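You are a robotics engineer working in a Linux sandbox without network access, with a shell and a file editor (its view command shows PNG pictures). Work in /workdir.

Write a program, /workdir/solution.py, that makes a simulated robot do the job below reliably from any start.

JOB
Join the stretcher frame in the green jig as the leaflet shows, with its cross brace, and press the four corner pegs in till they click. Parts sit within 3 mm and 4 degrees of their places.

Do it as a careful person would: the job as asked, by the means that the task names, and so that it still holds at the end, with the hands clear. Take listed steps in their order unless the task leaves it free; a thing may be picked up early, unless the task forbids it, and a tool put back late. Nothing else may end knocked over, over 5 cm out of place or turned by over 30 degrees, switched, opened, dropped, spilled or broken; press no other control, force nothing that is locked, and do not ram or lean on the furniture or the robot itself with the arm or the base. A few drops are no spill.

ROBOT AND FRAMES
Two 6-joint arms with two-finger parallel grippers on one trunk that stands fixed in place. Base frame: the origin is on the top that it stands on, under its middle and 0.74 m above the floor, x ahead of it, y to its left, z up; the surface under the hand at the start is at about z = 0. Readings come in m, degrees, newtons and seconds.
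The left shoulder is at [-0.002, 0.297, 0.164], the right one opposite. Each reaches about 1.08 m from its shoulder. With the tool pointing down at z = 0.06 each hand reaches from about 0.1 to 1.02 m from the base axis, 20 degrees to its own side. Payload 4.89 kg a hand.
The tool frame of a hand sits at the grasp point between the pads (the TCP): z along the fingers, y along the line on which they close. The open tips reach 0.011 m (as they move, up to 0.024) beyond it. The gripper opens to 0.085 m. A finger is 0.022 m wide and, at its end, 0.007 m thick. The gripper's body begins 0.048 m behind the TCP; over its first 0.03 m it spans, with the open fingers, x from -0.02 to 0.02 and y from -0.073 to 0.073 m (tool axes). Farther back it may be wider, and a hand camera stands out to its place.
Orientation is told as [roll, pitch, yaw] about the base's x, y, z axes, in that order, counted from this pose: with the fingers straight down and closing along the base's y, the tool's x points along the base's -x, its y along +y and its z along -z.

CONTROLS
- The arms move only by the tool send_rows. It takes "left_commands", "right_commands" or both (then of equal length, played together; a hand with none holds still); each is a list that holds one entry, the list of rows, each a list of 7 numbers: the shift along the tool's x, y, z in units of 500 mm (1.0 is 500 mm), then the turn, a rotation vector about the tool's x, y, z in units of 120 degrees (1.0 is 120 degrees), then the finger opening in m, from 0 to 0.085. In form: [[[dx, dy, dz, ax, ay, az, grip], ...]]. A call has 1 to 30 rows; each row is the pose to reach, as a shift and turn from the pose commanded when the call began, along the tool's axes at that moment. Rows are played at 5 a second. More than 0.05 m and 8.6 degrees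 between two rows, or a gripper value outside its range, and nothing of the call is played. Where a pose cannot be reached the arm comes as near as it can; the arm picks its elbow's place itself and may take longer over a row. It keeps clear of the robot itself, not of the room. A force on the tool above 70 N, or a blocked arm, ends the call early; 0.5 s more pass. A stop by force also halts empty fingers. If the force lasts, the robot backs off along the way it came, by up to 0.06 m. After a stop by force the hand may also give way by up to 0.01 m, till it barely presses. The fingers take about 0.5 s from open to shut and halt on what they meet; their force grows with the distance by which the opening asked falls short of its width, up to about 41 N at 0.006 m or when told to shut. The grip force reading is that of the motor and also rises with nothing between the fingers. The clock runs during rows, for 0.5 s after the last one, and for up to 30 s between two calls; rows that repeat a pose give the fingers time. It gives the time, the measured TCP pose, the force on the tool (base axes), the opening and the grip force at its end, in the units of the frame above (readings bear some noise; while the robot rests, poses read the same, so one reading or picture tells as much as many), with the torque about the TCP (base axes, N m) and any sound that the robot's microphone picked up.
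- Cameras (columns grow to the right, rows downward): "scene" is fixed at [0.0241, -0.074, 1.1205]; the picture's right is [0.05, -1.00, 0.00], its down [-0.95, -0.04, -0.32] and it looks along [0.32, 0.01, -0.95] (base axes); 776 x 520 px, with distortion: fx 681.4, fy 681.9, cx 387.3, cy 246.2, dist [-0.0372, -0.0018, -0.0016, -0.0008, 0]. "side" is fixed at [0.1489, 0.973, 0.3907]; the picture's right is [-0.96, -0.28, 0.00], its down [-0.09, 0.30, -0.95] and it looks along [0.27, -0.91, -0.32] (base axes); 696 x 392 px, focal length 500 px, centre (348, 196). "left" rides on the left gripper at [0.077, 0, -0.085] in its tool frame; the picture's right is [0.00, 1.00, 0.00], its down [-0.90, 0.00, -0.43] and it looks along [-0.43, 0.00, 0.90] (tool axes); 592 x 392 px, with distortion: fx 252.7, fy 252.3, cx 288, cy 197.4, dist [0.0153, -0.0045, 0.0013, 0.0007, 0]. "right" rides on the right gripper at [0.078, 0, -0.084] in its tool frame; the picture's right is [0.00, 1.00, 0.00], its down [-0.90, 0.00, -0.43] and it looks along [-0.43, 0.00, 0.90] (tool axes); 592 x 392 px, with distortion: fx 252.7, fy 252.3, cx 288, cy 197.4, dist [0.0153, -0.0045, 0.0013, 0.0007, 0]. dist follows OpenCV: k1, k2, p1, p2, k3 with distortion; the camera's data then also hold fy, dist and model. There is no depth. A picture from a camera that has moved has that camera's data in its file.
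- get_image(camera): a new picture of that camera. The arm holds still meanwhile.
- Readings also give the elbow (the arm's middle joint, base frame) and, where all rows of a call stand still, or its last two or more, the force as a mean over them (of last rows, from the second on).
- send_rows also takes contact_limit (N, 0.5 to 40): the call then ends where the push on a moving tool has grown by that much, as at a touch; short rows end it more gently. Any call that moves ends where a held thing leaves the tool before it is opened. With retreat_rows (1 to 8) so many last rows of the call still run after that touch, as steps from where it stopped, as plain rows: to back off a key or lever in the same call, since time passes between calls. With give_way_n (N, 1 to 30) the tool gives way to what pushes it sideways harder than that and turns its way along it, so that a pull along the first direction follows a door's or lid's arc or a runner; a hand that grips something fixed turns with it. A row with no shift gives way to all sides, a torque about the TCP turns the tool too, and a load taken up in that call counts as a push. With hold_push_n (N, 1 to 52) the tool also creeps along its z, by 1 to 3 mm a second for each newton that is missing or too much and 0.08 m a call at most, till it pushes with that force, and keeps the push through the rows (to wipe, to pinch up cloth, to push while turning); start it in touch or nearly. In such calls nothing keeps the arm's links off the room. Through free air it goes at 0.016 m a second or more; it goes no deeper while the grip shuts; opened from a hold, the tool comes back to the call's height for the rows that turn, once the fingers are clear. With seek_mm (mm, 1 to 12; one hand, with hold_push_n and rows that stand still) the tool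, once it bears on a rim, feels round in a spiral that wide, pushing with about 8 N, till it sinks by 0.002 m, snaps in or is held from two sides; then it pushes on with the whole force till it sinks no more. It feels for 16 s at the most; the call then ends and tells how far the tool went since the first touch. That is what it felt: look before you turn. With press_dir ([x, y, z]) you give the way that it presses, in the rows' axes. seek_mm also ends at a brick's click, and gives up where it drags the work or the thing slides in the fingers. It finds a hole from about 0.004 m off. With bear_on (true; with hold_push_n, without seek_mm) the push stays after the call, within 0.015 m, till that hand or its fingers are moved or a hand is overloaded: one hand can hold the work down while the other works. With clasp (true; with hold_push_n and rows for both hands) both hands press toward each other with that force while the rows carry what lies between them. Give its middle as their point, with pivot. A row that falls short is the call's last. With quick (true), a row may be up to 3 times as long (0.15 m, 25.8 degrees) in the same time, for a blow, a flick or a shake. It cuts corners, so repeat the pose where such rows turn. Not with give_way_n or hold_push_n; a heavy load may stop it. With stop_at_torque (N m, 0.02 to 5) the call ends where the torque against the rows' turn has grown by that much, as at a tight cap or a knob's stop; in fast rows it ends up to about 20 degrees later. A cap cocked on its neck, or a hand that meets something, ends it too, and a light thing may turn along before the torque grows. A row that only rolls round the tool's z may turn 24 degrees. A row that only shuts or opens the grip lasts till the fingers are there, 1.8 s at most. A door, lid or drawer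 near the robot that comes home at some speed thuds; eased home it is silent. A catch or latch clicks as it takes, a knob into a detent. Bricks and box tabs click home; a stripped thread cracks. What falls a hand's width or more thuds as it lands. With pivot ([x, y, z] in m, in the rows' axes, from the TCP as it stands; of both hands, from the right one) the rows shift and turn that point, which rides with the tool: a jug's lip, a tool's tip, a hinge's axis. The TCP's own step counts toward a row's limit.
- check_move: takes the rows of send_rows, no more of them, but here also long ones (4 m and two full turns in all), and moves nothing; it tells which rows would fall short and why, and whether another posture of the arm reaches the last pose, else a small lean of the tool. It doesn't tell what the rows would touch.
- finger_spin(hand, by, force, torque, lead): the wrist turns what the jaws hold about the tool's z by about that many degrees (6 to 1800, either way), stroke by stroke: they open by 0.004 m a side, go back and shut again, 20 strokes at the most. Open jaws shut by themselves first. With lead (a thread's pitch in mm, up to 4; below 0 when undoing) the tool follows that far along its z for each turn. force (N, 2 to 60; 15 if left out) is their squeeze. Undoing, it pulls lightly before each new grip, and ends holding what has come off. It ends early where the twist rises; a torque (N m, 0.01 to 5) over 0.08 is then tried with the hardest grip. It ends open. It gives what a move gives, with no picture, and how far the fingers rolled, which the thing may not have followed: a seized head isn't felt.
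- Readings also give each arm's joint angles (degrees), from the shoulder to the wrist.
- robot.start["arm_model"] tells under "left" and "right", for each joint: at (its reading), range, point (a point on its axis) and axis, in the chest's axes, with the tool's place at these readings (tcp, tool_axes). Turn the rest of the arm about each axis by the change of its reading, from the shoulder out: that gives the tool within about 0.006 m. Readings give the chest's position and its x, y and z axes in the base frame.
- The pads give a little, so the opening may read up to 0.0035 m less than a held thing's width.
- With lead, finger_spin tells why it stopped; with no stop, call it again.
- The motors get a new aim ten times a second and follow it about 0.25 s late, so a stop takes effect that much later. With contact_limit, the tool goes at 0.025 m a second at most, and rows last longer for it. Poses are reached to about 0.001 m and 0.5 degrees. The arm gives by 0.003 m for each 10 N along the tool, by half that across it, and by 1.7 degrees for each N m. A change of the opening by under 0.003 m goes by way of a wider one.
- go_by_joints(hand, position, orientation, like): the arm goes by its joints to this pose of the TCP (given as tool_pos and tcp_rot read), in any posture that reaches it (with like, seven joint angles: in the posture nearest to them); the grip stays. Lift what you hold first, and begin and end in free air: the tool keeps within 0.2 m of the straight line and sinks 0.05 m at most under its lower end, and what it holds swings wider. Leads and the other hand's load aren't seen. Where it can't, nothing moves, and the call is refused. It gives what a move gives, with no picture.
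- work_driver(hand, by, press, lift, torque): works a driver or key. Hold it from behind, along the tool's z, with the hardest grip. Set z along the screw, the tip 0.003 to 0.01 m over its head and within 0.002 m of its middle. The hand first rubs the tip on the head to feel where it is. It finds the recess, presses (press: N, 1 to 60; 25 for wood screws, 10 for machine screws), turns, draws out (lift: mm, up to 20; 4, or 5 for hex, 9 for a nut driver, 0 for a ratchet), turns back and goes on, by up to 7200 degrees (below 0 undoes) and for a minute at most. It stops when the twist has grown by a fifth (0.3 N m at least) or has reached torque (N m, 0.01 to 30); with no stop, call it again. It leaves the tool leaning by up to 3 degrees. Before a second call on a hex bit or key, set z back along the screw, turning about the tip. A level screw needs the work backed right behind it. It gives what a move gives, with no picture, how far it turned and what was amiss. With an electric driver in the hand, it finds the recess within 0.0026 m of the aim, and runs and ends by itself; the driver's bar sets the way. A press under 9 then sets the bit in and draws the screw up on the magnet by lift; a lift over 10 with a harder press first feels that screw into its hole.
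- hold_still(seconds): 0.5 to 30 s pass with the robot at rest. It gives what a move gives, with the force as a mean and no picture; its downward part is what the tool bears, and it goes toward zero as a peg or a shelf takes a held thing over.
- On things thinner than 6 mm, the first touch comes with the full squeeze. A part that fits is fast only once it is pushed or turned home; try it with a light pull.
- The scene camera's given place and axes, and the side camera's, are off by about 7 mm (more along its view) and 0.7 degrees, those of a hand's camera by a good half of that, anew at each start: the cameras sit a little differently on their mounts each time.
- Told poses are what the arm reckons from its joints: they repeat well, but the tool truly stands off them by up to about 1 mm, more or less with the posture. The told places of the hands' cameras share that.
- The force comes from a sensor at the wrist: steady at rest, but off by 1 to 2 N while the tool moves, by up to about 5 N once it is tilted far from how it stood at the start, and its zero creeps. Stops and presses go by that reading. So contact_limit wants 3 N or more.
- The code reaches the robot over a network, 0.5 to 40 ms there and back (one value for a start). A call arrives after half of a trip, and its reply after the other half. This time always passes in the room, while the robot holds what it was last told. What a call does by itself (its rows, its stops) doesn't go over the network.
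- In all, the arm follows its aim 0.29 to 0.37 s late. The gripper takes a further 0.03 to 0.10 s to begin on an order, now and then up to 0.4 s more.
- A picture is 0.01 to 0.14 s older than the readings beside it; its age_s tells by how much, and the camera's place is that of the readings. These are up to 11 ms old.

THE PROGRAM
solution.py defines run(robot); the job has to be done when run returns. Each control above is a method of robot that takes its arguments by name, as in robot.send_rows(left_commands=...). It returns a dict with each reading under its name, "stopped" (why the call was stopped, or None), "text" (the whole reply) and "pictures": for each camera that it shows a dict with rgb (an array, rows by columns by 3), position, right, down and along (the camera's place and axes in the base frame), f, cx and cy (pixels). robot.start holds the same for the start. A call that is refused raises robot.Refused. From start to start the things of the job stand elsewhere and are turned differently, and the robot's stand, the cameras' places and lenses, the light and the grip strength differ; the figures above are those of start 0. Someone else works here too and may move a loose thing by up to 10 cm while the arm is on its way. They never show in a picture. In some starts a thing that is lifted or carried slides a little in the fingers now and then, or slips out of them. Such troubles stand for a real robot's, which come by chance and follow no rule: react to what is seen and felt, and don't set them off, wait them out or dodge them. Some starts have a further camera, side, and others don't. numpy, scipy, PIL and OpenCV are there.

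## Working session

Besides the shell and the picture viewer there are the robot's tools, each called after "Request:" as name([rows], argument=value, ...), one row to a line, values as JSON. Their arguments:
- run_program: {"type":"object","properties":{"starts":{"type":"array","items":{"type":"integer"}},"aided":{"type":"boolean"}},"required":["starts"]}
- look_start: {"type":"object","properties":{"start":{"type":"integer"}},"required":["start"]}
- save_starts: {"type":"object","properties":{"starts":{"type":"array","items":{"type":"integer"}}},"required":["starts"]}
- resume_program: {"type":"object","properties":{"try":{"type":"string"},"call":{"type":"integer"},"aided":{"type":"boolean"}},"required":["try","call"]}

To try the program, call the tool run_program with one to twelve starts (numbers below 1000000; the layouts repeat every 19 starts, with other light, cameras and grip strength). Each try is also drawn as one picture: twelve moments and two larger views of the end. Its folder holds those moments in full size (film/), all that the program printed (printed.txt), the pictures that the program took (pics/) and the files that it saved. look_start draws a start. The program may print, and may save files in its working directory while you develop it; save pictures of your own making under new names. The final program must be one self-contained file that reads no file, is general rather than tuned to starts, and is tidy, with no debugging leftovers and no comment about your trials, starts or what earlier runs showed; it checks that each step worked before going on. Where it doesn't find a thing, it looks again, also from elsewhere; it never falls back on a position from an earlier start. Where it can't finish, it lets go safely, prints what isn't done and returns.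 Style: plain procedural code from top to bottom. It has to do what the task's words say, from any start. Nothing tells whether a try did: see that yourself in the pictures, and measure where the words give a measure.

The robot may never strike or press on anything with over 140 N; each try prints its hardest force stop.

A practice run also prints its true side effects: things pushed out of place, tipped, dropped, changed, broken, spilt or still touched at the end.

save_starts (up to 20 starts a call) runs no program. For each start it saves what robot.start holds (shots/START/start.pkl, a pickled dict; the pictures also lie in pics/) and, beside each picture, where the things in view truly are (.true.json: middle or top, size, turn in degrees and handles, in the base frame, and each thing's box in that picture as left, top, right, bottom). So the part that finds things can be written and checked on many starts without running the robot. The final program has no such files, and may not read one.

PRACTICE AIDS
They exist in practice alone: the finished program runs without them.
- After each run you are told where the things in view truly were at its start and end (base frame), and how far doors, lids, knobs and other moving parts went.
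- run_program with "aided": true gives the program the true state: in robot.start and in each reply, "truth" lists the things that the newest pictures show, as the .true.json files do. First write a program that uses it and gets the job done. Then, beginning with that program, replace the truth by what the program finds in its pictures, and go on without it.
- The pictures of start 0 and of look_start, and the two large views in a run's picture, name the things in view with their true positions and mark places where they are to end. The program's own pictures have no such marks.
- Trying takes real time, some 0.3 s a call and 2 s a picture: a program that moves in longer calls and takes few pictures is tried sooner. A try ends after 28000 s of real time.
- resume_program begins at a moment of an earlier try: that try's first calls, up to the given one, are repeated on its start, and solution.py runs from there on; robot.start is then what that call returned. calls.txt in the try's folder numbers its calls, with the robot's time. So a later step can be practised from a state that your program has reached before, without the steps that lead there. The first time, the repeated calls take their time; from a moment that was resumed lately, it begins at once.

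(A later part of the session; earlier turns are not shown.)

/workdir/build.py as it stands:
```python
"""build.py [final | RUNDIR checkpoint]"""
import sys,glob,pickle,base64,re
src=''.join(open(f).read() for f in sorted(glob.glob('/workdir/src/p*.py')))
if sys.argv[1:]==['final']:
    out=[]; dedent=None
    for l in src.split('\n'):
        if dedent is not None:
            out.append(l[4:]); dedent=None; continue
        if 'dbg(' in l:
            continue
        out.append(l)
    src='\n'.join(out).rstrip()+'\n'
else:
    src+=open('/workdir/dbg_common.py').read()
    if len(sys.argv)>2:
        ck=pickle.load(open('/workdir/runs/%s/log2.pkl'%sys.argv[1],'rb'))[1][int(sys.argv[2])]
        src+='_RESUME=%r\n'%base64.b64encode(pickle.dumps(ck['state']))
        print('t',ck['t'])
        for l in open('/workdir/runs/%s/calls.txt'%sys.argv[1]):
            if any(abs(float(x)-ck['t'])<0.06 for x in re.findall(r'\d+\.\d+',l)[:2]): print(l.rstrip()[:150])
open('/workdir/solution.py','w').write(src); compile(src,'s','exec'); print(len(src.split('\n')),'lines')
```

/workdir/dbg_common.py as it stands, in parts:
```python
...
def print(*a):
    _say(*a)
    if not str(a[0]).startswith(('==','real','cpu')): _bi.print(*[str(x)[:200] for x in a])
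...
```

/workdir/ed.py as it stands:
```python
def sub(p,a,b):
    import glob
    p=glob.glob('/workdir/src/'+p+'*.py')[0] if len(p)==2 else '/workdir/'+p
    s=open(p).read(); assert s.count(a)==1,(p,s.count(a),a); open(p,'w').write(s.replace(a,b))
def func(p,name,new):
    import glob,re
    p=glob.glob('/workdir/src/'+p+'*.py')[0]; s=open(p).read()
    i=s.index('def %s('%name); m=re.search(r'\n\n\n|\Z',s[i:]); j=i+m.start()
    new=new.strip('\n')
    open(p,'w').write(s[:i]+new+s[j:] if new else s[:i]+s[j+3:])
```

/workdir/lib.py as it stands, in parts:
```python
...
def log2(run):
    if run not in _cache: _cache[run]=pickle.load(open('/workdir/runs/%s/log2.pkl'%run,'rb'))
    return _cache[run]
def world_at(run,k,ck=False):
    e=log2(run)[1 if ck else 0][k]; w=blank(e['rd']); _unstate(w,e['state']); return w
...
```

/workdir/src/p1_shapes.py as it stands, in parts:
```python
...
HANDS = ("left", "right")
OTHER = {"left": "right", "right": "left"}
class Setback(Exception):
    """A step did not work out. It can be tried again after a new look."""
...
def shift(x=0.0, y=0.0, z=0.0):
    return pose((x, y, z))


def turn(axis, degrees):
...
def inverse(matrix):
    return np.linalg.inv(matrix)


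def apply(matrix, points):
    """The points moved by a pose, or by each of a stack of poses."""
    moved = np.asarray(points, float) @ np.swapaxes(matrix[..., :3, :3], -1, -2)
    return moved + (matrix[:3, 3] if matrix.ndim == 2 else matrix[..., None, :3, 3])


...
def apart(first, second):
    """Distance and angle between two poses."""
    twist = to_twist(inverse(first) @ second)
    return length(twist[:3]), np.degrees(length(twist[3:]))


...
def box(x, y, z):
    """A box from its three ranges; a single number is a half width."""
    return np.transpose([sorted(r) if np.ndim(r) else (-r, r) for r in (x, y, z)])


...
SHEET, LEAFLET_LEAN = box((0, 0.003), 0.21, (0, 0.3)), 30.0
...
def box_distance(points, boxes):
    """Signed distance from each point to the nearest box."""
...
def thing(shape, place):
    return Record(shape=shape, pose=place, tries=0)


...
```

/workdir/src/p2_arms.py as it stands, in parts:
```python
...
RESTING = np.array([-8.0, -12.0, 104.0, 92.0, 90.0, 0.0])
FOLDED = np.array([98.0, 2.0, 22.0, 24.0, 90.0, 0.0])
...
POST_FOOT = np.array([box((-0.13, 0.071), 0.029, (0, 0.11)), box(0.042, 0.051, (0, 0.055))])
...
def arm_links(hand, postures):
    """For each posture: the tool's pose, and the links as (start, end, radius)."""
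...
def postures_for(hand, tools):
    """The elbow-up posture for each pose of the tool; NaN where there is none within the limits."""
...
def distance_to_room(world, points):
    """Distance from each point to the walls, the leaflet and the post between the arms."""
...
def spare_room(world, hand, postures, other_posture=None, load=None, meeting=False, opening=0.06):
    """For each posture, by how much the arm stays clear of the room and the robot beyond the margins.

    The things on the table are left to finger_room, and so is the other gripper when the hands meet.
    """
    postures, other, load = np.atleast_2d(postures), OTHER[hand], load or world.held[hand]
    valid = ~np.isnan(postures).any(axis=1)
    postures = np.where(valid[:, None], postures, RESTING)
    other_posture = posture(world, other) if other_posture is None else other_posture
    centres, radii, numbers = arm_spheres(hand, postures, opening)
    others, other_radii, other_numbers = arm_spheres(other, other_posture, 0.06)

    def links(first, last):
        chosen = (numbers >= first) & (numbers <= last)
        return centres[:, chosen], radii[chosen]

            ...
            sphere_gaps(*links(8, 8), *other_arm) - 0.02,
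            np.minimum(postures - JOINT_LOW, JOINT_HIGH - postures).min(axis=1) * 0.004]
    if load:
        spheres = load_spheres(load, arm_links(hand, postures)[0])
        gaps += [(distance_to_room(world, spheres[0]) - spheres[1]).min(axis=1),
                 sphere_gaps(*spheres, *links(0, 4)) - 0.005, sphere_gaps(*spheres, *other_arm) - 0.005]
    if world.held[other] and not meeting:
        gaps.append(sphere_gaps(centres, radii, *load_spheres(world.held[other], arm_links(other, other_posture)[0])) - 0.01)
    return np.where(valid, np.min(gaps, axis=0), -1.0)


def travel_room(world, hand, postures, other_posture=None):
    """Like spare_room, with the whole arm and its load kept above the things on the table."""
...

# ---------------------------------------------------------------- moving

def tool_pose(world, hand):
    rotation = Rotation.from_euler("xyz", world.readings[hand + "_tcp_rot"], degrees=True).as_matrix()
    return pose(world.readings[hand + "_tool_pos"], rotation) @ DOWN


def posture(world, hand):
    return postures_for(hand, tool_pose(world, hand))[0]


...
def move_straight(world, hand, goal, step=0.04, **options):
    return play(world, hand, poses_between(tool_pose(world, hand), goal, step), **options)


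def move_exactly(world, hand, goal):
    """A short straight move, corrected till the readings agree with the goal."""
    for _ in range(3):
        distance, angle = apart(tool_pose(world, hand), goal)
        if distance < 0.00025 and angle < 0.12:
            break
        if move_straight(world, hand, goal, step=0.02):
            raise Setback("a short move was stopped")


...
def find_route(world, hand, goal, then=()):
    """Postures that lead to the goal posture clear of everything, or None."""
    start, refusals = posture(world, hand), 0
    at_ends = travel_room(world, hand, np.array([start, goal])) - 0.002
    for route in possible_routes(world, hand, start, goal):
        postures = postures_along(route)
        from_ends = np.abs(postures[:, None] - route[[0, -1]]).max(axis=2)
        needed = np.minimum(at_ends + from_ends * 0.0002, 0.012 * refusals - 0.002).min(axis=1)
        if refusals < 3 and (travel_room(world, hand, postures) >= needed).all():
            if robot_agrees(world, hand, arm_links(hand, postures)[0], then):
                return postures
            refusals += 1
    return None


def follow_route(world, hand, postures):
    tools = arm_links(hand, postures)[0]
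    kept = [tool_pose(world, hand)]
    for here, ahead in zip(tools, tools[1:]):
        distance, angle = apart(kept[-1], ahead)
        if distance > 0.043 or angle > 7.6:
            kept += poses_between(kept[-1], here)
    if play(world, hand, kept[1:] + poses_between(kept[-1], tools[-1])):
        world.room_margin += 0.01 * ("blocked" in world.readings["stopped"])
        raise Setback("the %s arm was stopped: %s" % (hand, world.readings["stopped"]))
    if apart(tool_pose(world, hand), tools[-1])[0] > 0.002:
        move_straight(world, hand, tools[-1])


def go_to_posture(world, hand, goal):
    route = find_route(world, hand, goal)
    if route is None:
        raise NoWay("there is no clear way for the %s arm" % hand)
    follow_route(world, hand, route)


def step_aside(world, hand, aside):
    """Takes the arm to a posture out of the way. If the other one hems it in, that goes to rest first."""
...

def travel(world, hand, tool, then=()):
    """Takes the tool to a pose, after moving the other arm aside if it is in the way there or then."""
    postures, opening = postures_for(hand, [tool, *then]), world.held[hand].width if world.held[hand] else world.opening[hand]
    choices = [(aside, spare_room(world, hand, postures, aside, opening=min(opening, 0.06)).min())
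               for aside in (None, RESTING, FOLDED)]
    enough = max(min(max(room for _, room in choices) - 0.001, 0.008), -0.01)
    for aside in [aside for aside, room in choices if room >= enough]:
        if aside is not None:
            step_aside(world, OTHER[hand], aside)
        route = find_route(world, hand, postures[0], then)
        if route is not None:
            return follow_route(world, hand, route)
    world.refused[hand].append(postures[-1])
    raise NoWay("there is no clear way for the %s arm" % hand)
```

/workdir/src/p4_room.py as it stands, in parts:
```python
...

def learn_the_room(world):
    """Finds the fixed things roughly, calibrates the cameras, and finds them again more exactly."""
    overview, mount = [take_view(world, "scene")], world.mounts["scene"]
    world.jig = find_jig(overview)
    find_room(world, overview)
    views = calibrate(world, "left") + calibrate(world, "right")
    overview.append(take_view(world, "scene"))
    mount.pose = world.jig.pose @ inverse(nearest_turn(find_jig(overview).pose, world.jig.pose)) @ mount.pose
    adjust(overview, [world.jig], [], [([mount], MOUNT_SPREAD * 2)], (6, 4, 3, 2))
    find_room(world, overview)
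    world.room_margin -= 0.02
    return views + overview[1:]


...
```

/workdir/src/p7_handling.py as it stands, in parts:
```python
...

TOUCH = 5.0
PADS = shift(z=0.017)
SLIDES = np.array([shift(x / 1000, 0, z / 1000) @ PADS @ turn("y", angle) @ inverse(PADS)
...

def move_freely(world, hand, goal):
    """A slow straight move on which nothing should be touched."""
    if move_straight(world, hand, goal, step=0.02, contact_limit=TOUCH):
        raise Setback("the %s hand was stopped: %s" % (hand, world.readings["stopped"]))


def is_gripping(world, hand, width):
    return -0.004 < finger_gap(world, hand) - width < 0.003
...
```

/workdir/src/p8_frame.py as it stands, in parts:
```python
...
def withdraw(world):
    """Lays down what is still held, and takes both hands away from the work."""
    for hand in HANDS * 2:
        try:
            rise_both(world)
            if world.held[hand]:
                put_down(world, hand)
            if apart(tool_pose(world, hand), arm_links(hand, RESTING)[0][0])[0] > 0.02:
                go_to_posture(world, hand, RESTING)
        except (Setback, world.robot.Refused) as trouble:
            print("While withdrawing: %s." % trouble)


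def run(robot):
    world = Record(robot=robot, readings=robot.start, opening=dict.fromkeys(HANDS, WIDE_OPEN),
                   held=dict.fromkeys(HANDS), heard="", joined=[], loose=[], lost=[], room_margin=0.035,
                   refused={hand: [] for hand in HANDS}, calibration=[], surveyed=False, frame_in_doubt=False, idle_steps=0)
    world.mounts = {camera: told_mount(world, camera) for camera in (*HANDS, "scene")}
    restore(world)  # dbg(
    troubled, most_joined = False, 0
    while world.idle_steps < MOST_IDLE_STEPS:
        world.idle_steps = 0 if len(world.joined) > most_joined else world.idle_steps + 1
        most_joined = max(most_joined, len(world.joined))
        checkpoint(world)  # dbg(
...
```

```bash
cd /workdir; grep -n "distance_to_room\|travel_room\|spare_room" src/*.py; cat src/p6_*.py
```

```text
src/p2_arms.py:93:def distance_to_room(world, points):
src/p2_arms.py:108:def spare_room(world, hand, postures, other_posture=None, load=None, meeting=False, opening=0.06):
src/p2_arms.py:125:    gaps = [(distance_to_room(world, links(2, 8)[0]) - links(2, 8)[1]).min(axis=1) - world.room_margin,
src/p2_arms.py:134:        gaps += [(distance_to_room(world, spheres[0]) - spheres[1]).min(axis=1),
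src/p2_arms.py:141:def travel_room(world, hand, postures, other_posture=None):
src/p2_arms.py:142:    """Like spare_room, with the whole arm and its load kept above the things on the table."""
src/p2_arms.py:144:    gaps = [spare_room(world, hand, postures, other_posture),
src/p2_arms.py:149:                 (distance_to_room(world, centres) - radii).min(axis=1) - 0.02]
src/p2_arms.py:248:        clear = (travel_room(world, hand, group[:, 1:-1].reshape(-1, 6)) > 0).reshape(len(group), -1).all(axis=1)
src/p2_arms.py:255:    at_ends = travel_room(world, hand, np.array([start, goal])) - 0.002
src/p2_arms.py:260:        if refusals < 3 and (travel_room(world, hand, postures) >= needed).all():
src/p2_arms.py:300:    choices = [(aside, spare_room(world, hand, postures, aside, opening=min(opening, 0.06)).min())
src/p4_room.py:90:    worth -= 0.25 * (travel_room(world, hand, postures, RESTING) < 0.004)
src/p4_room.py:91:    usable = (travel_room(world, hand, postures, FOLDED) > 0.004) & (tools[:, 0, 3] > 0.08)
src/p6_grasps.py:86:    rooms = [spare_room(world, hand, postures, aside, load, opening=grasp.width + 0.014).reshape(3, -1).min(axis=0)
src/p6_grasps.py:145:        room = np.min([spare_room(world, giver, each, takes[0], thing(shape, inverse(held.pose)), True) for each in gives]
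src/p6_grasps.py:146:                      + [spare_room(world, taker, each, gives[0], thing(shape, inverse(taken)), True) for each in takes], axis=0)
src/p6_grasps.py:204:        return np.minimum(distance_to_room(world, points), length(np.abs(points[..., :2]) - ARM_BASE[:2]) - 0.08)
src/p7_handling.py:76:    asides = asides[np.argsort(-spare_room(world, hand, postures_for(hand, asides), meeting=True))]
# ---------------------------------------------------------------- choosing grasps
# A grasp is the tool's pose in the part's frame, the width between the pads, and a cost.

def pad_pose(width, pitch, lowest, corner=0.0):
    """The tool coming down z, pitched about its closing line, with its lowest corner at a height."""
    slant = np.sin(np.radians(pitch))
    rise = 0.011 * abs(slant) - corner * abs(slant)
    return (shift(z=lowest + rise) @ turn("y", pitch) @ shift(x=-corner * np.sign(slant))
            @ DOWN @ shift(z=-fingertip_reach(width)))


def bar_grasps(shape):
    half_length, half_width, half_height = shape.bounds[1]
    offsets = (-0.05, -0.035, 0.035, 0.05, -0.075, 0.075) if shape is LONG_BAR else (-0.012, -0.03, -0.052, 0.012, 0.03, 0.052)
    grasps = []
    for roll, offset, pitch, depth in product((0, 90, 180, 270), offsets, (0, -15, 15, -30, 30), (0.0145, 0.0085)):
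        top, width = (half_width, 2 * half_height) if roll % 180 else (half_height, 2 * half_width)
        tool = turn("x", roll) @ shift(x=offset) @ pad_pose(width, pitch, top - depth)
        x, _, z = apply(inverse(tool), (LAP * (shape is LONG_BAR) - half_length, 0, 0)) - (0.077, 0, -0.085)
        end_out_of_sight = x > 0.17 * z
        cost = abs(offset) * 10 + abs(pitch) / 25 + 1.5 * (depth < 0.012) + 3 * end_out_of_sight
        grasps.append(Record(pose=tool, width=width, cost=cost))
    return grasps


def peg_grasps():
    head, shaft = 2 * HEAD_RADIUS, 2 * SHAFT_RADIUS
    grasps = [Record(pose=pad_pose(head, pitch, 0.002, abs(pitch) / 6000), width=head, cost=abs(pitch) / 15)
              for pitch in (0, -10, 10, -20, 20, -30, 30)]
    grasps += [Record(pose=pad_pose(head, pitch, -0.0048), width=head, cost=4.0) for pitch in (-55, 55)]
    grasps += [Record(pose=turn("y", 180) @ pad_pose(shaft, pitch, 0.004, abs(pitch) / 6000), width=shaft, cost=abs(pitch) / 15)
               for pitch in (0, -15, 15, -30, 30)]
    for side, (slope, pitch, offset, cost) in product((-1, 1), ((0, 0, 0.0145, 0), (0, 7, 0.0145, 1.5), (PEG_SLOPE, 0, 0.0155, 4))):
        tool = turn("y", side * (90 - slope)) @ shift(x=side * offset) @ pad_pose(shaft, side * pitch, -0.0058)
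        grasps.append(Record(pose=tool, width=shaft, cost=cost))
    lying = [(offset, 0, 0.0055, 1.0) for offset in (-0.002, 0.0055, 0.013)] + [(0.0055, 0, 0.002, 7.0)]
    lying += [(0.0055, pitch, 0.0062, 5.0) for pitch in (-35, -20, 20, 35)]
    for side, slope, (offset, pitch, depth, cost) in product((-1, 1), (0, PEG_SLOPE), lying):
        tool = turn("y", side * (90 - slope)) @ shift(x=-side * offset) @ pad_pose(head, pitch, -depth, abs(pitch) / 4500)
        grasps.append(Record(pose=tool, width=head, cost=cost + slope / 20))
    return grasps


MEETING_GAP, MEETING_COST, TIGHT_COST = 0.09, 7.0, 12.0
GRASPS = {shape.name: peg_grasps() if shape is PEG else bar_grasps(shape) for shape, _ in PART_COUNTS}


def same_poses(shape, place):
    """The poses in which the shape fills the same space."""
    return place @ np.array([turn("z", angle) for angle in range(0, 360, 15 if shape is PEG else 180)])


def gripper_points(opening):
    boxes = gripper_boxes(opening)
    fingers = boxes[:, 1, 2] > -0.001
    return np.concatenate([surface_points(boxes[fingers], 0.007), surface_points(boxes[~fingers], 0.018),
                           surface_points(WRIST_AND_CAMERA, 0.018)])


def finger_room(tools, opening, things):
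    """For each pose of the tool, how far the gripper stays from the table and the things."""
    return distance_to_things(apply(tools, gripper_points(opening)), things).min(axis=-1)


def raised(tool, height):
    """The tool drawn up by a height, square to its closing line so that the fingers pass the part."""
    way = unit(UP - tool[..., 2:3, 1] * tool[..., :3, 1])
    lifted = np.array(tool)
    lifted[..., :3, 3] += way * (height / np.maximum(way[..., 2], 0.5))[..., None]
    return lifted


def over(tool):
    """The pose above a grasp from which the tool can travel."""
    return raised(tool, np.maximum(TRAVEL_HEIGHT + 0.04 - tool[..., 2, 3], 0.04))


def access_costs(world, hand, shape, grasp, tools, things):
    """For each pose of the tool, the cost of coming down to it with that grasp, and the opening for it."""
    costs, openings = np.full(len(tools), np.inf), np.zeros(len(tools))
    chosen = np.flatnonzero((tools[:, 2, 2] < -0.55) & ~np.isnan(postures_for(hand, tools)).any(axis=1))
    if not len(chosen):
        return costs, openings
    ways = np.array([tools[chosen], raised(tools[chosen], np.full(len(chosen), 0.02)), over(tools[chosen])])
    postures, load = postures_for(hand, ways), thing(shape, inverse(grasp.pose))
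    rooms = [spare_room(world, hand, postures, aside, load, opening=grasp.width + 0.014).reshape(3, -1).min(axis=0)
             for aside in (RESTING, FOLDED)]
    room = np.maximum(*rooms)
    base = (1.5 * (rooms[0] < 0.002) + TIGHT_COST * (room < 0.002) + 40 * np.maximum(0.025 - room, 0) + 3 * (1 + tools[chosen, 2, 2])
            + 0.002 * np.abs(postures[:len(chosen), 5]) + 3 * np.maximum(-MIRROR[hand][1, 1] * tools[chosen, 1, 3], 0))
    fine = room > -0.008
    for refused in world.refused[hand]:
        fine &= ~(np.abs(postures[:len(chosen)] - refused).max(axis=1) < 10)
    for play_each_side, penalty in ((0.007, 0), (0.003, 1.5)) if fine.any() else ():
        opening = grasp.width + 2 * play_each_side
        clear = finger_room(ways[:2, fine], opening, things).min(axis=0)
        cost = np.where(clear > 0.001, base[fine] + penalty + 400 * np.maximum(0.003 - clear, 0), np.inf)
        better = cost < costs[chosen[fine]]
        costs[chosen[fine][better]], openings[chosen[fine][better]] = cost[better], opening
    return costs, openings


def best_access(world, hand, shape, grasp, places, things):
    """The cheapest way to hold a part with that grasp at one of the places, or None."""
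    poses = np.concatenate([same_poses(shape, place) for place in places])
    costs, openings = access_costs(world, hand, shape, grasp, poses @ grasp.pose, things)
    best = costs.argmin()
    if np.isinf(costs[best]):
        return None
    return Record(hand=hand, grasp=grasp, pose=poses[best], opening=openings[best], cost=costs[best] + grasp.cost,
                  place=best * len(places) // len(poses))


def accesses(world, hand, shape, places, things):
    options = [best_access(world, hand, shape, grasp, places, things) for grasp in GRASPS[shape.name]]
    return sorted((option for option in options if option), key=lambda option: option.cost)


def gripper_thing(tool, opening):
    return thing(make_shape("gripper", np.concatenate([gripper_boxes(opening), WRIST_AND_CAMERA]), []), tool)


def plan_meeting(world, giver, shape, held, takings, failures=0):
    """Where the giver should hold the part out, and how the other hand should take it; or None."""
    taker, generator, best = OTHER[giver], np.random.default_rng(failures), None
    blocker = [gripper_thing(shift(z=1) @ held.pose @ shift(z=-back), held.width + 0.012) for back in (0, 0.03)]
    pairs = []
    for taking in takings:
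        grasps = same_poses(shape, np.eye(4))[::3 if shape is PEG else 1] @ taking.grasp.pose
        ways = shift(z=1) @ np.array([grasps @ shift(z=-back) for back in (0, 0.03, 0.06)])
        clear = finger_room(ways, taking.grasp.width + 0.014, blocker).min(axis=0)
        pairs += [(taking.cost + 60 * max(0.02 - room, 0), taking.grasp, grasp)
                  for room, grasp in zip(clear, grasps) if room > 0.004]
    count = 5000
    poses = np.tile(np.eye(4), (count, 1, 1))
    poses[:, :3, :3] = Rotation.from_quat(generator.normal(size=(count, 4))).as_matrix()
    poses[:, :3, 3] = generator.uniform((-0.17, -0.25, 0.12), (0.05, 0.25, 0.3), (count, 3)) + world.board.pose[:3, 3]
    for cost, grasp, taken in sorted(pairs, key=lambda pair: pair[0])[:10]:
        postures = [postures_for(hand, poses @ tool @ shift(z=-back))
                    for hand, tool in ((giver, held.pose), (taker, taken)) for back in (0, MEETING_GAP)]
        fine = np.flatnonzero(((np.array(postures) > JOINT_LOW) & (np.array(postures) < JOINT_HIGH)).all(axis=(0, 2)))[:200]
        if not len(fine):
            continue
        gives, takes = [each[fine] for each in postures[:2]], [each[fine] for each in postures[2:]]
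        room = np.min([spare_room(world, giver, each, takes[0], thing(shape, inverse(held.pose)), True) for each in gives]
                      + [spare_room(world, taker, each, gives[0], thing(shape, inverse(taken)), True) for each in takes], axis=0)
        lowest = np.min([arm_spheres(hand, each, 0.05)[0][:, 20:, 2].min(axis=1)
                         for hand, group in ((giver, gives), (taker, takes)) for each in group], axis=0)
        effort = np.abs(gives[0] - RESTING).sum(axis=1) + np.abs(takes[0] - RESTING).sum(axis=1)
        total = cost + 60 * np.maximum(0.03 - room, 0) + 0.003 * effort + 6 * poses[fine, 2, 3]
        total += failures * generator.random(len(total))
        total[(room < 0.003) | (lowest < TRAVEL_HEIGHT + 0.045)] = np.inf
        if total.min() < (best.cost if best else np.inf):
            best = Record(cost=total.min(), pose=poses[fine[total.argmin()]], taken=taken, width=grasp.width)
    return best


def plan_pick(world, part, places):
    """How to pick the part up: best so that it can go straight to a place, else by way of the other hand.

    Failing both, any grasp will do to put it down elsewhere. None if there is no grasp at all.
    The more tries have failed, the more freely another grasp is chosen.
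    """
    things = known_things(world, part)
    picks = [pick for hand in HANDS for pick in accesses(world, hand, part.shape, [part.pose], things)]
    for pick, chance in zip(picks, np.random.default_rng(part.tries).random(len(picks))):
        pick.cost += chance * (part.tries - 1) * 2
    picks.sort(key=lambda pick: pick.cost)
    placings = {hand: accesses(world, hand, part.shape, places, things) if places and picks else [] for hand in HANDS}
    direct = [(pick.cost + placing.cost, pick) for pick in picks for placing in placings[pick.hand]
              if placing.grasp is pick.grasp]
    cost, best = min(direct, key=lambda option: option[0], default=(np.inf, picks[0] if picks else None))
    for pick in picks[:12]:
        if pick.cost + MEETING_COST < cost and plan_meeting(world, pick.hand, part.shape, pick.grasp, placings[OTHER[pick.hand]]):
            return pick
    return best


def plan_press(world, points, pitches, things, way=(0, 0, 0)):
    """The hand and its pose to press with closed fingers on one of the points and draw it along the way; or None."""
    options = []
    for hand, (rank, point), pitch in product(HANDS, enumerate(points), pitches):
        press = Record(pose=pad_pose(0.0, pitch, 0.0), width=0.0)
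        tools = same_poses(PEG, shift(*point)) @ press.pose
        effort = np.nan_to_num(np.abs(postures_for(hand, tools) - posture(world, hand)).sum(axis=1) / 150)
        costs = access_costs(world, hand, PEG, press, tools, things)[0]
        if np.any(way):
            costs = np.maximum(costs, access_costs(world, hand, PEG, press, shift(*way) @ tools, things)[0])
        costs += effort + abs(pitch) / 6 + 2 * rank
        options.append(Record(cost=costs.min(), hand=hand, tool=tools[costs.argmin()], way=way))
    best = min(options, key=lambda option: option.cost)
    return best if np.isfinite(best.cost) else None


def ways_to_drag(world, part, things):
    """Level shifts on which the part meets nothing; first those that give it the most room near the jig.

    A part that has long been stuck may graze things and push pegs aside.
    """
    stuck = part.tries > 4
    things = [item for item in things if not (stuck and item.shape is PEG)]

    def room(points):
        return np.minimum(distance_to_room(world, points), length(np.abs(points[..., :2]) - ARM_BASE[:2]) - 0.08)

    def gaps(points):
        return np.minimum(distance_to_things(points, things), room(points))

    points, middle = apply(part.pose, part.shape.surface) + 0.003 * UP, part.pose[:3, 3]
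    angles = [*(heading(world.board.pose) + np.arange(0, 360, 15)), heading(part.pose), heading(part.pose) + 180]
    distances = (0.05, 0.07) if part.shape is PEG else (0.02, 0.035, 0.05, 0.08, 0.14, 0.2)
    ways = np.array([radial(angle) * distance for angle, distance in product(angles, distances)])
    tightest = np.min([gaps(points + share * ways[:, None]) for share in (0.1, 0.2, 0.4, 0.6, 0.8, 1)], axis=(0, 2))
    ways = ways[(tightest > min(gaps(points).min() - 0.001, 0) - 0.002 * stuck) & on_the_table(world, middle + ways)]
    spine = apply(part.pose, np.outer(np.linspace(-0.6, 0.6, 5) * part.shape.bounds[1, 0], (1, 0, 0))) - 0.003 * UP
    round_it = np.concatenate([spine + radial(angle) * radius for angle in range(0, 360, 30) for radius in (0.02, 0.028, 0.036)])
    worth = (gaps(round_it + ways[:, None]) > 0.001).mean(axis=1) + 4 * room(points + ways[:, None]).clip(max=0.08).mean(axis=1)
    worth -= 0.7 * length(middle + ways - world.jig.pose[:3, 3]) + 0.5 * length(ways)
    return ways[np.argsort(-worth + np.random.default_rng(part.tries).normal(0, 0.003 * part.tries, len(ways)))]


def plan_drag(world, part):
    """How to bring the part to where it can be gripped, or else to where it has more room.

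    The closed fingers press on a bar and draw it; a peg they push from behind.
    """
    things, points = known_things(world, part), apply(part.pose, part.shape.surface)
    spine = apply(part.pose, np.outer(np.array([0, -0.3, 0.3, -0.6, 0.6]) * part.shape.bounds[1, 0], (1, 0, 0)))
    spots = [(*spot, points[length(points[:, :2] - spot) < 0.014, 2].max()) for spot in spine[:, :2]]
    ways = ways_to_drag(world, part, things)[:30]
    freeing = (way for way in ways if any(access.cost < TIGHT_COST for hand in HANDS for access in
                                          accesses(world, hand, part.shape, [shift(*way) @ part.pose], things)))
    for group in (islice(freeing, 4), ways[:4], ways[4:]):
        drags = []
        for rank, way in enumerate(group):
            if part.shape is PEG:
                spots = (*part.pose[:2, 3], points[:, 2].min() + 0.003) - np.outer((0.022, 0.028, 0.034), unit(way))
            drag = plan_press(world, spots, (0, -12, 12, -30, 30, -45, 45), things + [part] * (part.shape is PEG), way)
            drags += [(drag.cost + 1.5 * rank, drag)] if drag else []
        if drags:
            return min(drags, key=lambda option: option[0])[1]
    raise Setback("no hand can get at the %s" % part.shape.name)
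```

```bash
cd /workdir; cat > tmp/e61.py <<'E'
import sys; sys.path.insert(0,'/workdir')
from ed import *
func('p2','distance_to_room','''
def distances_to_room(world, points):
    """The distances from the points to the right wall, the far wall, the leaflet and the post between the arms."""
    leaflet = box_distance(apply(inverse(world.leaflet.pose), points), (SHEET + [(0, 0, 0), (0.2, 0, 0)])[None])
    pole = box_distance(apply(turn("y", 15), points), box((-0.07, 0.04), 0.03, (0, 1.2))[None])
    post = np.minimum(box_distance(points, POST_FOOT), pole - np.clip(points[..., 2] * 0.1, 0, 0.035))
    return np.array([points[..., 1] - world.right_wall, world.far_wall - points[..., 0], leaflet, post])
''')
sub('p2','''    """For each posture, by how much the arm stays clear of the room and the robot beyond the margins.

    The things on the table are left to finger_room, and so is the other gripper when the hands meet.
''','''    """By how much the arm stays clear beyond the margins: a row for each obstacle, a column for each posture.

    The things on the table are left to finger_room, and so is the other gripper when the hands meet.
''')
sub('p2','''    gaps = [(distance_to_room(world, links(2, 8)[0]) - links(2, 8)[1]).min(axis=1) - world.room_margin,''',
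'''    gaps = [*(distances_to_room(world, links(2, 8)[0]) - links(2, 8)[1]).min(axis=-1) - world.room_margin,''')
sub('p2','''        gaps += [(distance_to_room(world, spheres[0]) - spheres[1]).min(axis=1),''','''        gaps += [*(distances_to_room(world, spheres[0]) - spheres[1]).min(axis=-1),''')
sub('p2','''    return np.where(valid, np.min(gaps, axis=0), -1.0)''','''    return np.where(valid, gaps, -1.0)''')
sub('p2','''    gaps = [spare_room(world, hand, postures, other_posture),''','''    gaps = [*spare_room(world, hand, postures, other_posture),''')
sub('p2','''                 (distance_to_room(world, centres) - radii).min(axis=1) - 0.02]
    return np.min(gaps, axis=0)''','''                 *(distances_to_room(world, centres) - radii).min(axis=-1) - 0.02]
    return np.array(gaps)''')
sub('p2','''        clear = (travel_room(world, hand, group[:, 1:-1].reshape(-1, 6)) > 0).reshape(len(group), -1).all(axis=1)''',
'''        clear = (travel_room(world, hand, group[:, 1:-1].reshape(-1, 6)) > 0).reshape(-1, len(group), stops).all(axis=(0, 2))''')
sub('p2','''    """Postures that lead to the goal posture clear of everything, or None."""''','''    """Postures that lead to the goal posture clear of everything, or None.

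    What stands within its margin at an end of the route may stay so only near that end.
    """''')
sub('p2','''        needed = np.minimum(at_ends + from_ends * 0.0002, 0.012 * refusals - 0.002).min(axis=1)''',
'''        needed = np.minimum(at_ends[:, None] + from_ends * 0.0002, 0.012 * refusals - 0.002).min(axis=-1)''')
sub('p2','''        world.room_margin += 0.01 * ("blocked" in world.readings["stopped"])''','''        world.room_margin += 0.01 * ("left the tool" not in world.readings["stopped"])''')
sub('p4','''    worth -= 0.25 * (travel_room(world, hand, postures, RESTING) < 0.004)
    usable = (travel_room(world, hand, postures, FOLDED) > 0.004) & (tools[:, 0, 3] > 0.08)''','''    worth -= 0.25 * (travel_room(world, hand, postures, RESTING) < 0.004).any(axis=0)
    usable = (travel_room(world, hand, postures, FOLDED) > 0.004).all(axis=0) & (tools[:, 0, 3] > 0.08)''')
sub('p6','''opening=grasp.width + 0.014).reshape(3, -1).min(axis=0)''','''opening=grasp.width + 0.014).reshape(-1, len(chosen)).min(axis=0)''')
sub('p6','''        room = np.min([spare_room(world, giver, each, takes[0], thing(shape, inverse(held.pose)), True) for each in gives]
                      + [spare_room(world, taker, each, gives[0], thing(shape, inverse(taken)), True) for each in takes], axis=0)
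''','''        rooms = [spare_room(world, giver, each, takes[0], thing(shape, inverse(held.pose)), True) for each in gives]
        rooms += [spare_room(world, taker, each, gives[0], thing(shape, inverse(taken)), True) for each in takes]
        room = np.concatenate(rooms).min(axis=0)
''')
sub('p6','''np.minimum(distance_to_room(world, points), length''','''np.minimum(distances_to_room(world, points).min(axis=0), length''')
sub('p7','''postures_for(hand, asides), meeting=True))]''','''postures_for(hand, asides), meeting=True).min(axis=0))]''')
sub('p4','''def learn_the_room(world):
    """Finds the fixed things roughly, calibrates the cameras, and finds them again more exactly."""
    overview, mount''','''def clear_the_view(world):
    """Takes both arms to rest. While the room is unknown they go slowly, and first up, over the leaflet's height."""
    for hand in HANDS:
        start, rest = tool_pose(world, hand), arm_links(hand, RESTING)[0][0]
        if world.leaflet:
            step_aside(world, hand, RESTING)
        else:
            move_freely(world, hand, shift(z=max(rest[2, 3] - start[2, 3], 0)) @ start)
            move_freely(world, hand, rest)


def learn_the_room(world):
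    """Finds the fixed things roughly, calibrates the cameras, and finds them again more exactly."""
    clear_the_view(world)
    overview, mount''')
sub('p8','''lost=[], room_margin=0.035,''','''lost=[], leaflet=None, room_margin=0.035,''')
# move_freely belongs with the other moves
sub('p7','''def move_freely(world, hand, goal):
    """A slow straight move on which nothing should be touched."""
    if move_straight(world, hand, goal, step=0.02, contact_limit=TOUCH):
        raise Setback("the %s hand was stopped: %s" % (hand, world.readings["stopped"]))


''','')
sub('p7','TOUCH = 5.0\n','')
sub('p2','''def move_exactly(''','''def move_freely(world, hand, goal):
    """A slow straight move on which nothing should be touched."""
    if move_straight(world, hand, goal, step=0.02, contact_limit=TOUCH):
        raise Setback("the %s hand was stopped: %s" % (hand, world.readings["stopped"]))


def move_exactly(''')
sub('p2','''# ---------------------------------------------------------------- moving

''','''# ---------------------------------------------------------------- moving

TOUCH = 5.0


''')
E
python tmp/e61.py; python build.py; grep -h "stopped" runs/*/dbg.txt | grep -v "left the tool" | grep -v "changed by as much" | cut -c1-170 | sed 's/row [0-9]*//; s/[0-9]* N//' | sort | uniq -c | sort -rn | head; cat t_plan.py | head -40
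```

```text
2122 lines
      5    stopped in  (left hand): the force on the tool passed its limit at  (the readings are from after the stop); the commanded pose is now the measured one
      4 Setback: the left arm was stopped: stopped in  (left hand): the force on the tool passed its limit at  (the readings are from after the stop); the commanded pos
      1 Setback: the left arm was stopped: stopped in  (left hand): the force on the tool passed its limit at  (the readings are from after the stop); the commanded pose
      1    [995] lowered [-0.2  1.   8.1] [0.9, -0.8, 1.3] [0.05, 0.15, -0.02] stopped in  ( snap
      1    [993] lowered [ 0.3 -0.2  8.2] [-0.4, 0.4, 2.8] [-0.08, -0.08, 0.01] stopped in  ( snap
      1    [992] lowered [0.6 1.2 8.2] [-0.5, 0.7, 2.4] [-0.08, -0.08, 0.02] stopped in  ( snap
      1    [990] lowered [ 0.2 -0.5  2.8] [0.5, -0.8, -1.2] [0.13, 0.05, -0.01] stopped in  (one
      1    [985] lowered [0.5 0.2 8.2] [-0.2, 0.3, 2.2] [0.1, 0.04, 0.02] stopped in  ( snap
      1    [983] lowered [0.4 0.  3.3] [1.8, 0.3, -1.2] [0.05, 0.13, 0.01] stopped in  (one
      1    [982] lowered [0.6 0.6 2.8] [0.0, -0.4, 0.3] [0.04, -0.1, -0.01] stopped in  (one
from lib import *
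import sys
for s in map(int,sys.argv[1:]):
    w=true_world(s); J=w.jig.pose; print('start',s,'board y',w.board.pose[1,3])
    for sh,n in PART_COUNTS:
        for p in sorted([p for p in w.loose if p.shape is sh],key=lambda p:length(p.pose[:3,3]-J[:3,3])):
            t0=time.time(); seats=free_seats(w,sh); places=[J@x@shift(z=PEG_STANDING*(sh is PEG)) for x in seats]; p.tries=1; i=0
            k=plan_pick(w,p,places); things=known_things(w,p)
            if k is None: print('   DRAG',sh.name,p.true['centre'],p.true['tilt'])
            else:
                a=best_access(w,k.hand,sh,k.grasp,places,things)
                if a: msg='direct %.1f'%a.cost; i=a.place
                else:
                    tk=accesses(w,OTHER[k.hand],sh,places,things); m=plan_meeting(w,k.hand,sh,k.grasp,tk)
                    if m: i=tk[0].place; msg='MEET %.1f %s'%(m.cost,m.pose[:3,3].round(2))
                    else: msg='PUTDOWN (takings %d)'%len(tk)
                T=k.pose@k.grasp.pose
                if not a or k.cost>2.5 or a.cost>2.5: print('  ',sh.name,p.true['centre'],p.true['tilt'],k.hand,'cost %.1f tilt %.0f open %.0f'%(k.cost,np.degrees(np.arccos(-T[2,2].clip(-1,1))),(k.opening-k.grasp.width)*500),msg,'%.1fs'%(time.time()-t0))
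            w.loose=[q for q in w.loose if q is not p]; j=thing(sh,J@seats[i]); j.seat=seats[i]; w.joined.append(j)
            if sh is PEG:
                try: plan_press(w,apply(j.pose,[(0,0,HEAD_HEIGHT)]),(0,-12,12),known_things(w,j))
                except Setback: print('   NO PRESS',j.pose[:3,3])
```

```bash
cd /workdir; cat > tmp/e62.py <<'E'
import sys; sys.path.insert(0,'/workdir')
from ed import *
func('p4','clear_the_view','')
sub('p4','''    clear_the_view(world)
''','''    for hand in HANDS:
        go_to_rest(world, hand)
''')
sub('p2','''def travel(world, hand, tool''','''def go_to_rest(world, hand):
    """While the room is still unknown, the hand goes slowly, and first up to where it clears the leaflet."""
    start, rest = tool_pose(world, hand), arm_links(hand, RESTING)[0][0]
    if not world.leaflet:
        move_freely(world, hand, shift(z=max(rest[2, 3] - start[2, 3], 0)) @ start)
        move_freely(world, hand, rest)
    elif apart(start, rest)[0] > 0.02:
        step_aside(world, hand, RESTING)


def travel(world, hand, tool''')
sub('p8','''            if apart(tool_pose(world, hand), arm_links(hand, RESTING)[0][0])[0] > 0.02:
                go_to_posture(world, hand, RESTING)
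''','''            go_to_rest(world, hand)
''')
E
python tmp/e62.py; python build.py; time python t_plan.py 3 14; cat > tmp/s63.py <<'E'
import sys; sys.path.insert(0,'/workdir')
from lib import *
import lib
lib.robot_agrees=lambda *a:True
# routes between consecutive logged postures
import glob
tot=none=0
for d in sorted(glob.glob('/workdir/runs/032_*'))[:6]:
    run=d.split('/')[-1]; L=log2(run)[0]
    for k in range(12,len(L)-1):
        w=world_at(run,k); n=world_at(run,k+1)
        for h in HANDS:
            a,b=tool_pose(w,h),tool_pose(n,h)
            if apart(a,b)[0]<0.06 or min(a[2,3],b[2,3])<0.1: continue
            if apart(tool_pose(w,OTHER[h]),tool_pose(n,OTHER[h]))[0]>0.01: continue
            if bool(w.held[h])!=bool(n.held[h]): continue
            tot+=1
            if find_route(w,h,posture(n,h)) is None: none+=1; print(run,k,h,a[:3,3],b[:3,3])
print(tot,none)
E
time python tmp/s63.py
```

```text
2121 lines
start 3 board y 0.098
   long bar [0.35, 0.524, 0.009] 0 left cost 5.0 tilt 0 open 3 direct 2.0 2.0s
   short bar [0.194, -0.319, 0.009] 0 left cost 3.5 tilt 0 open 7 direct 0.1 2.2s
   peg [0.342, -0.347, 0.008] 90 right cost 0.9 tilt 0 open 7 MEET 3.2 [0.3  0.07 0.15] 4.2s
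start 14 board y 0.098
   short bar [0.121, -0.088, 0.009] 0 left cost 2.7 tilt 0 open 7 direct 1.8 2.1s
179 0
real	1m8.177s
user	1m3.397s
sys	0m4.899s

real	0m2.545s
user	0m2.463s
sys	0m0.264s
```

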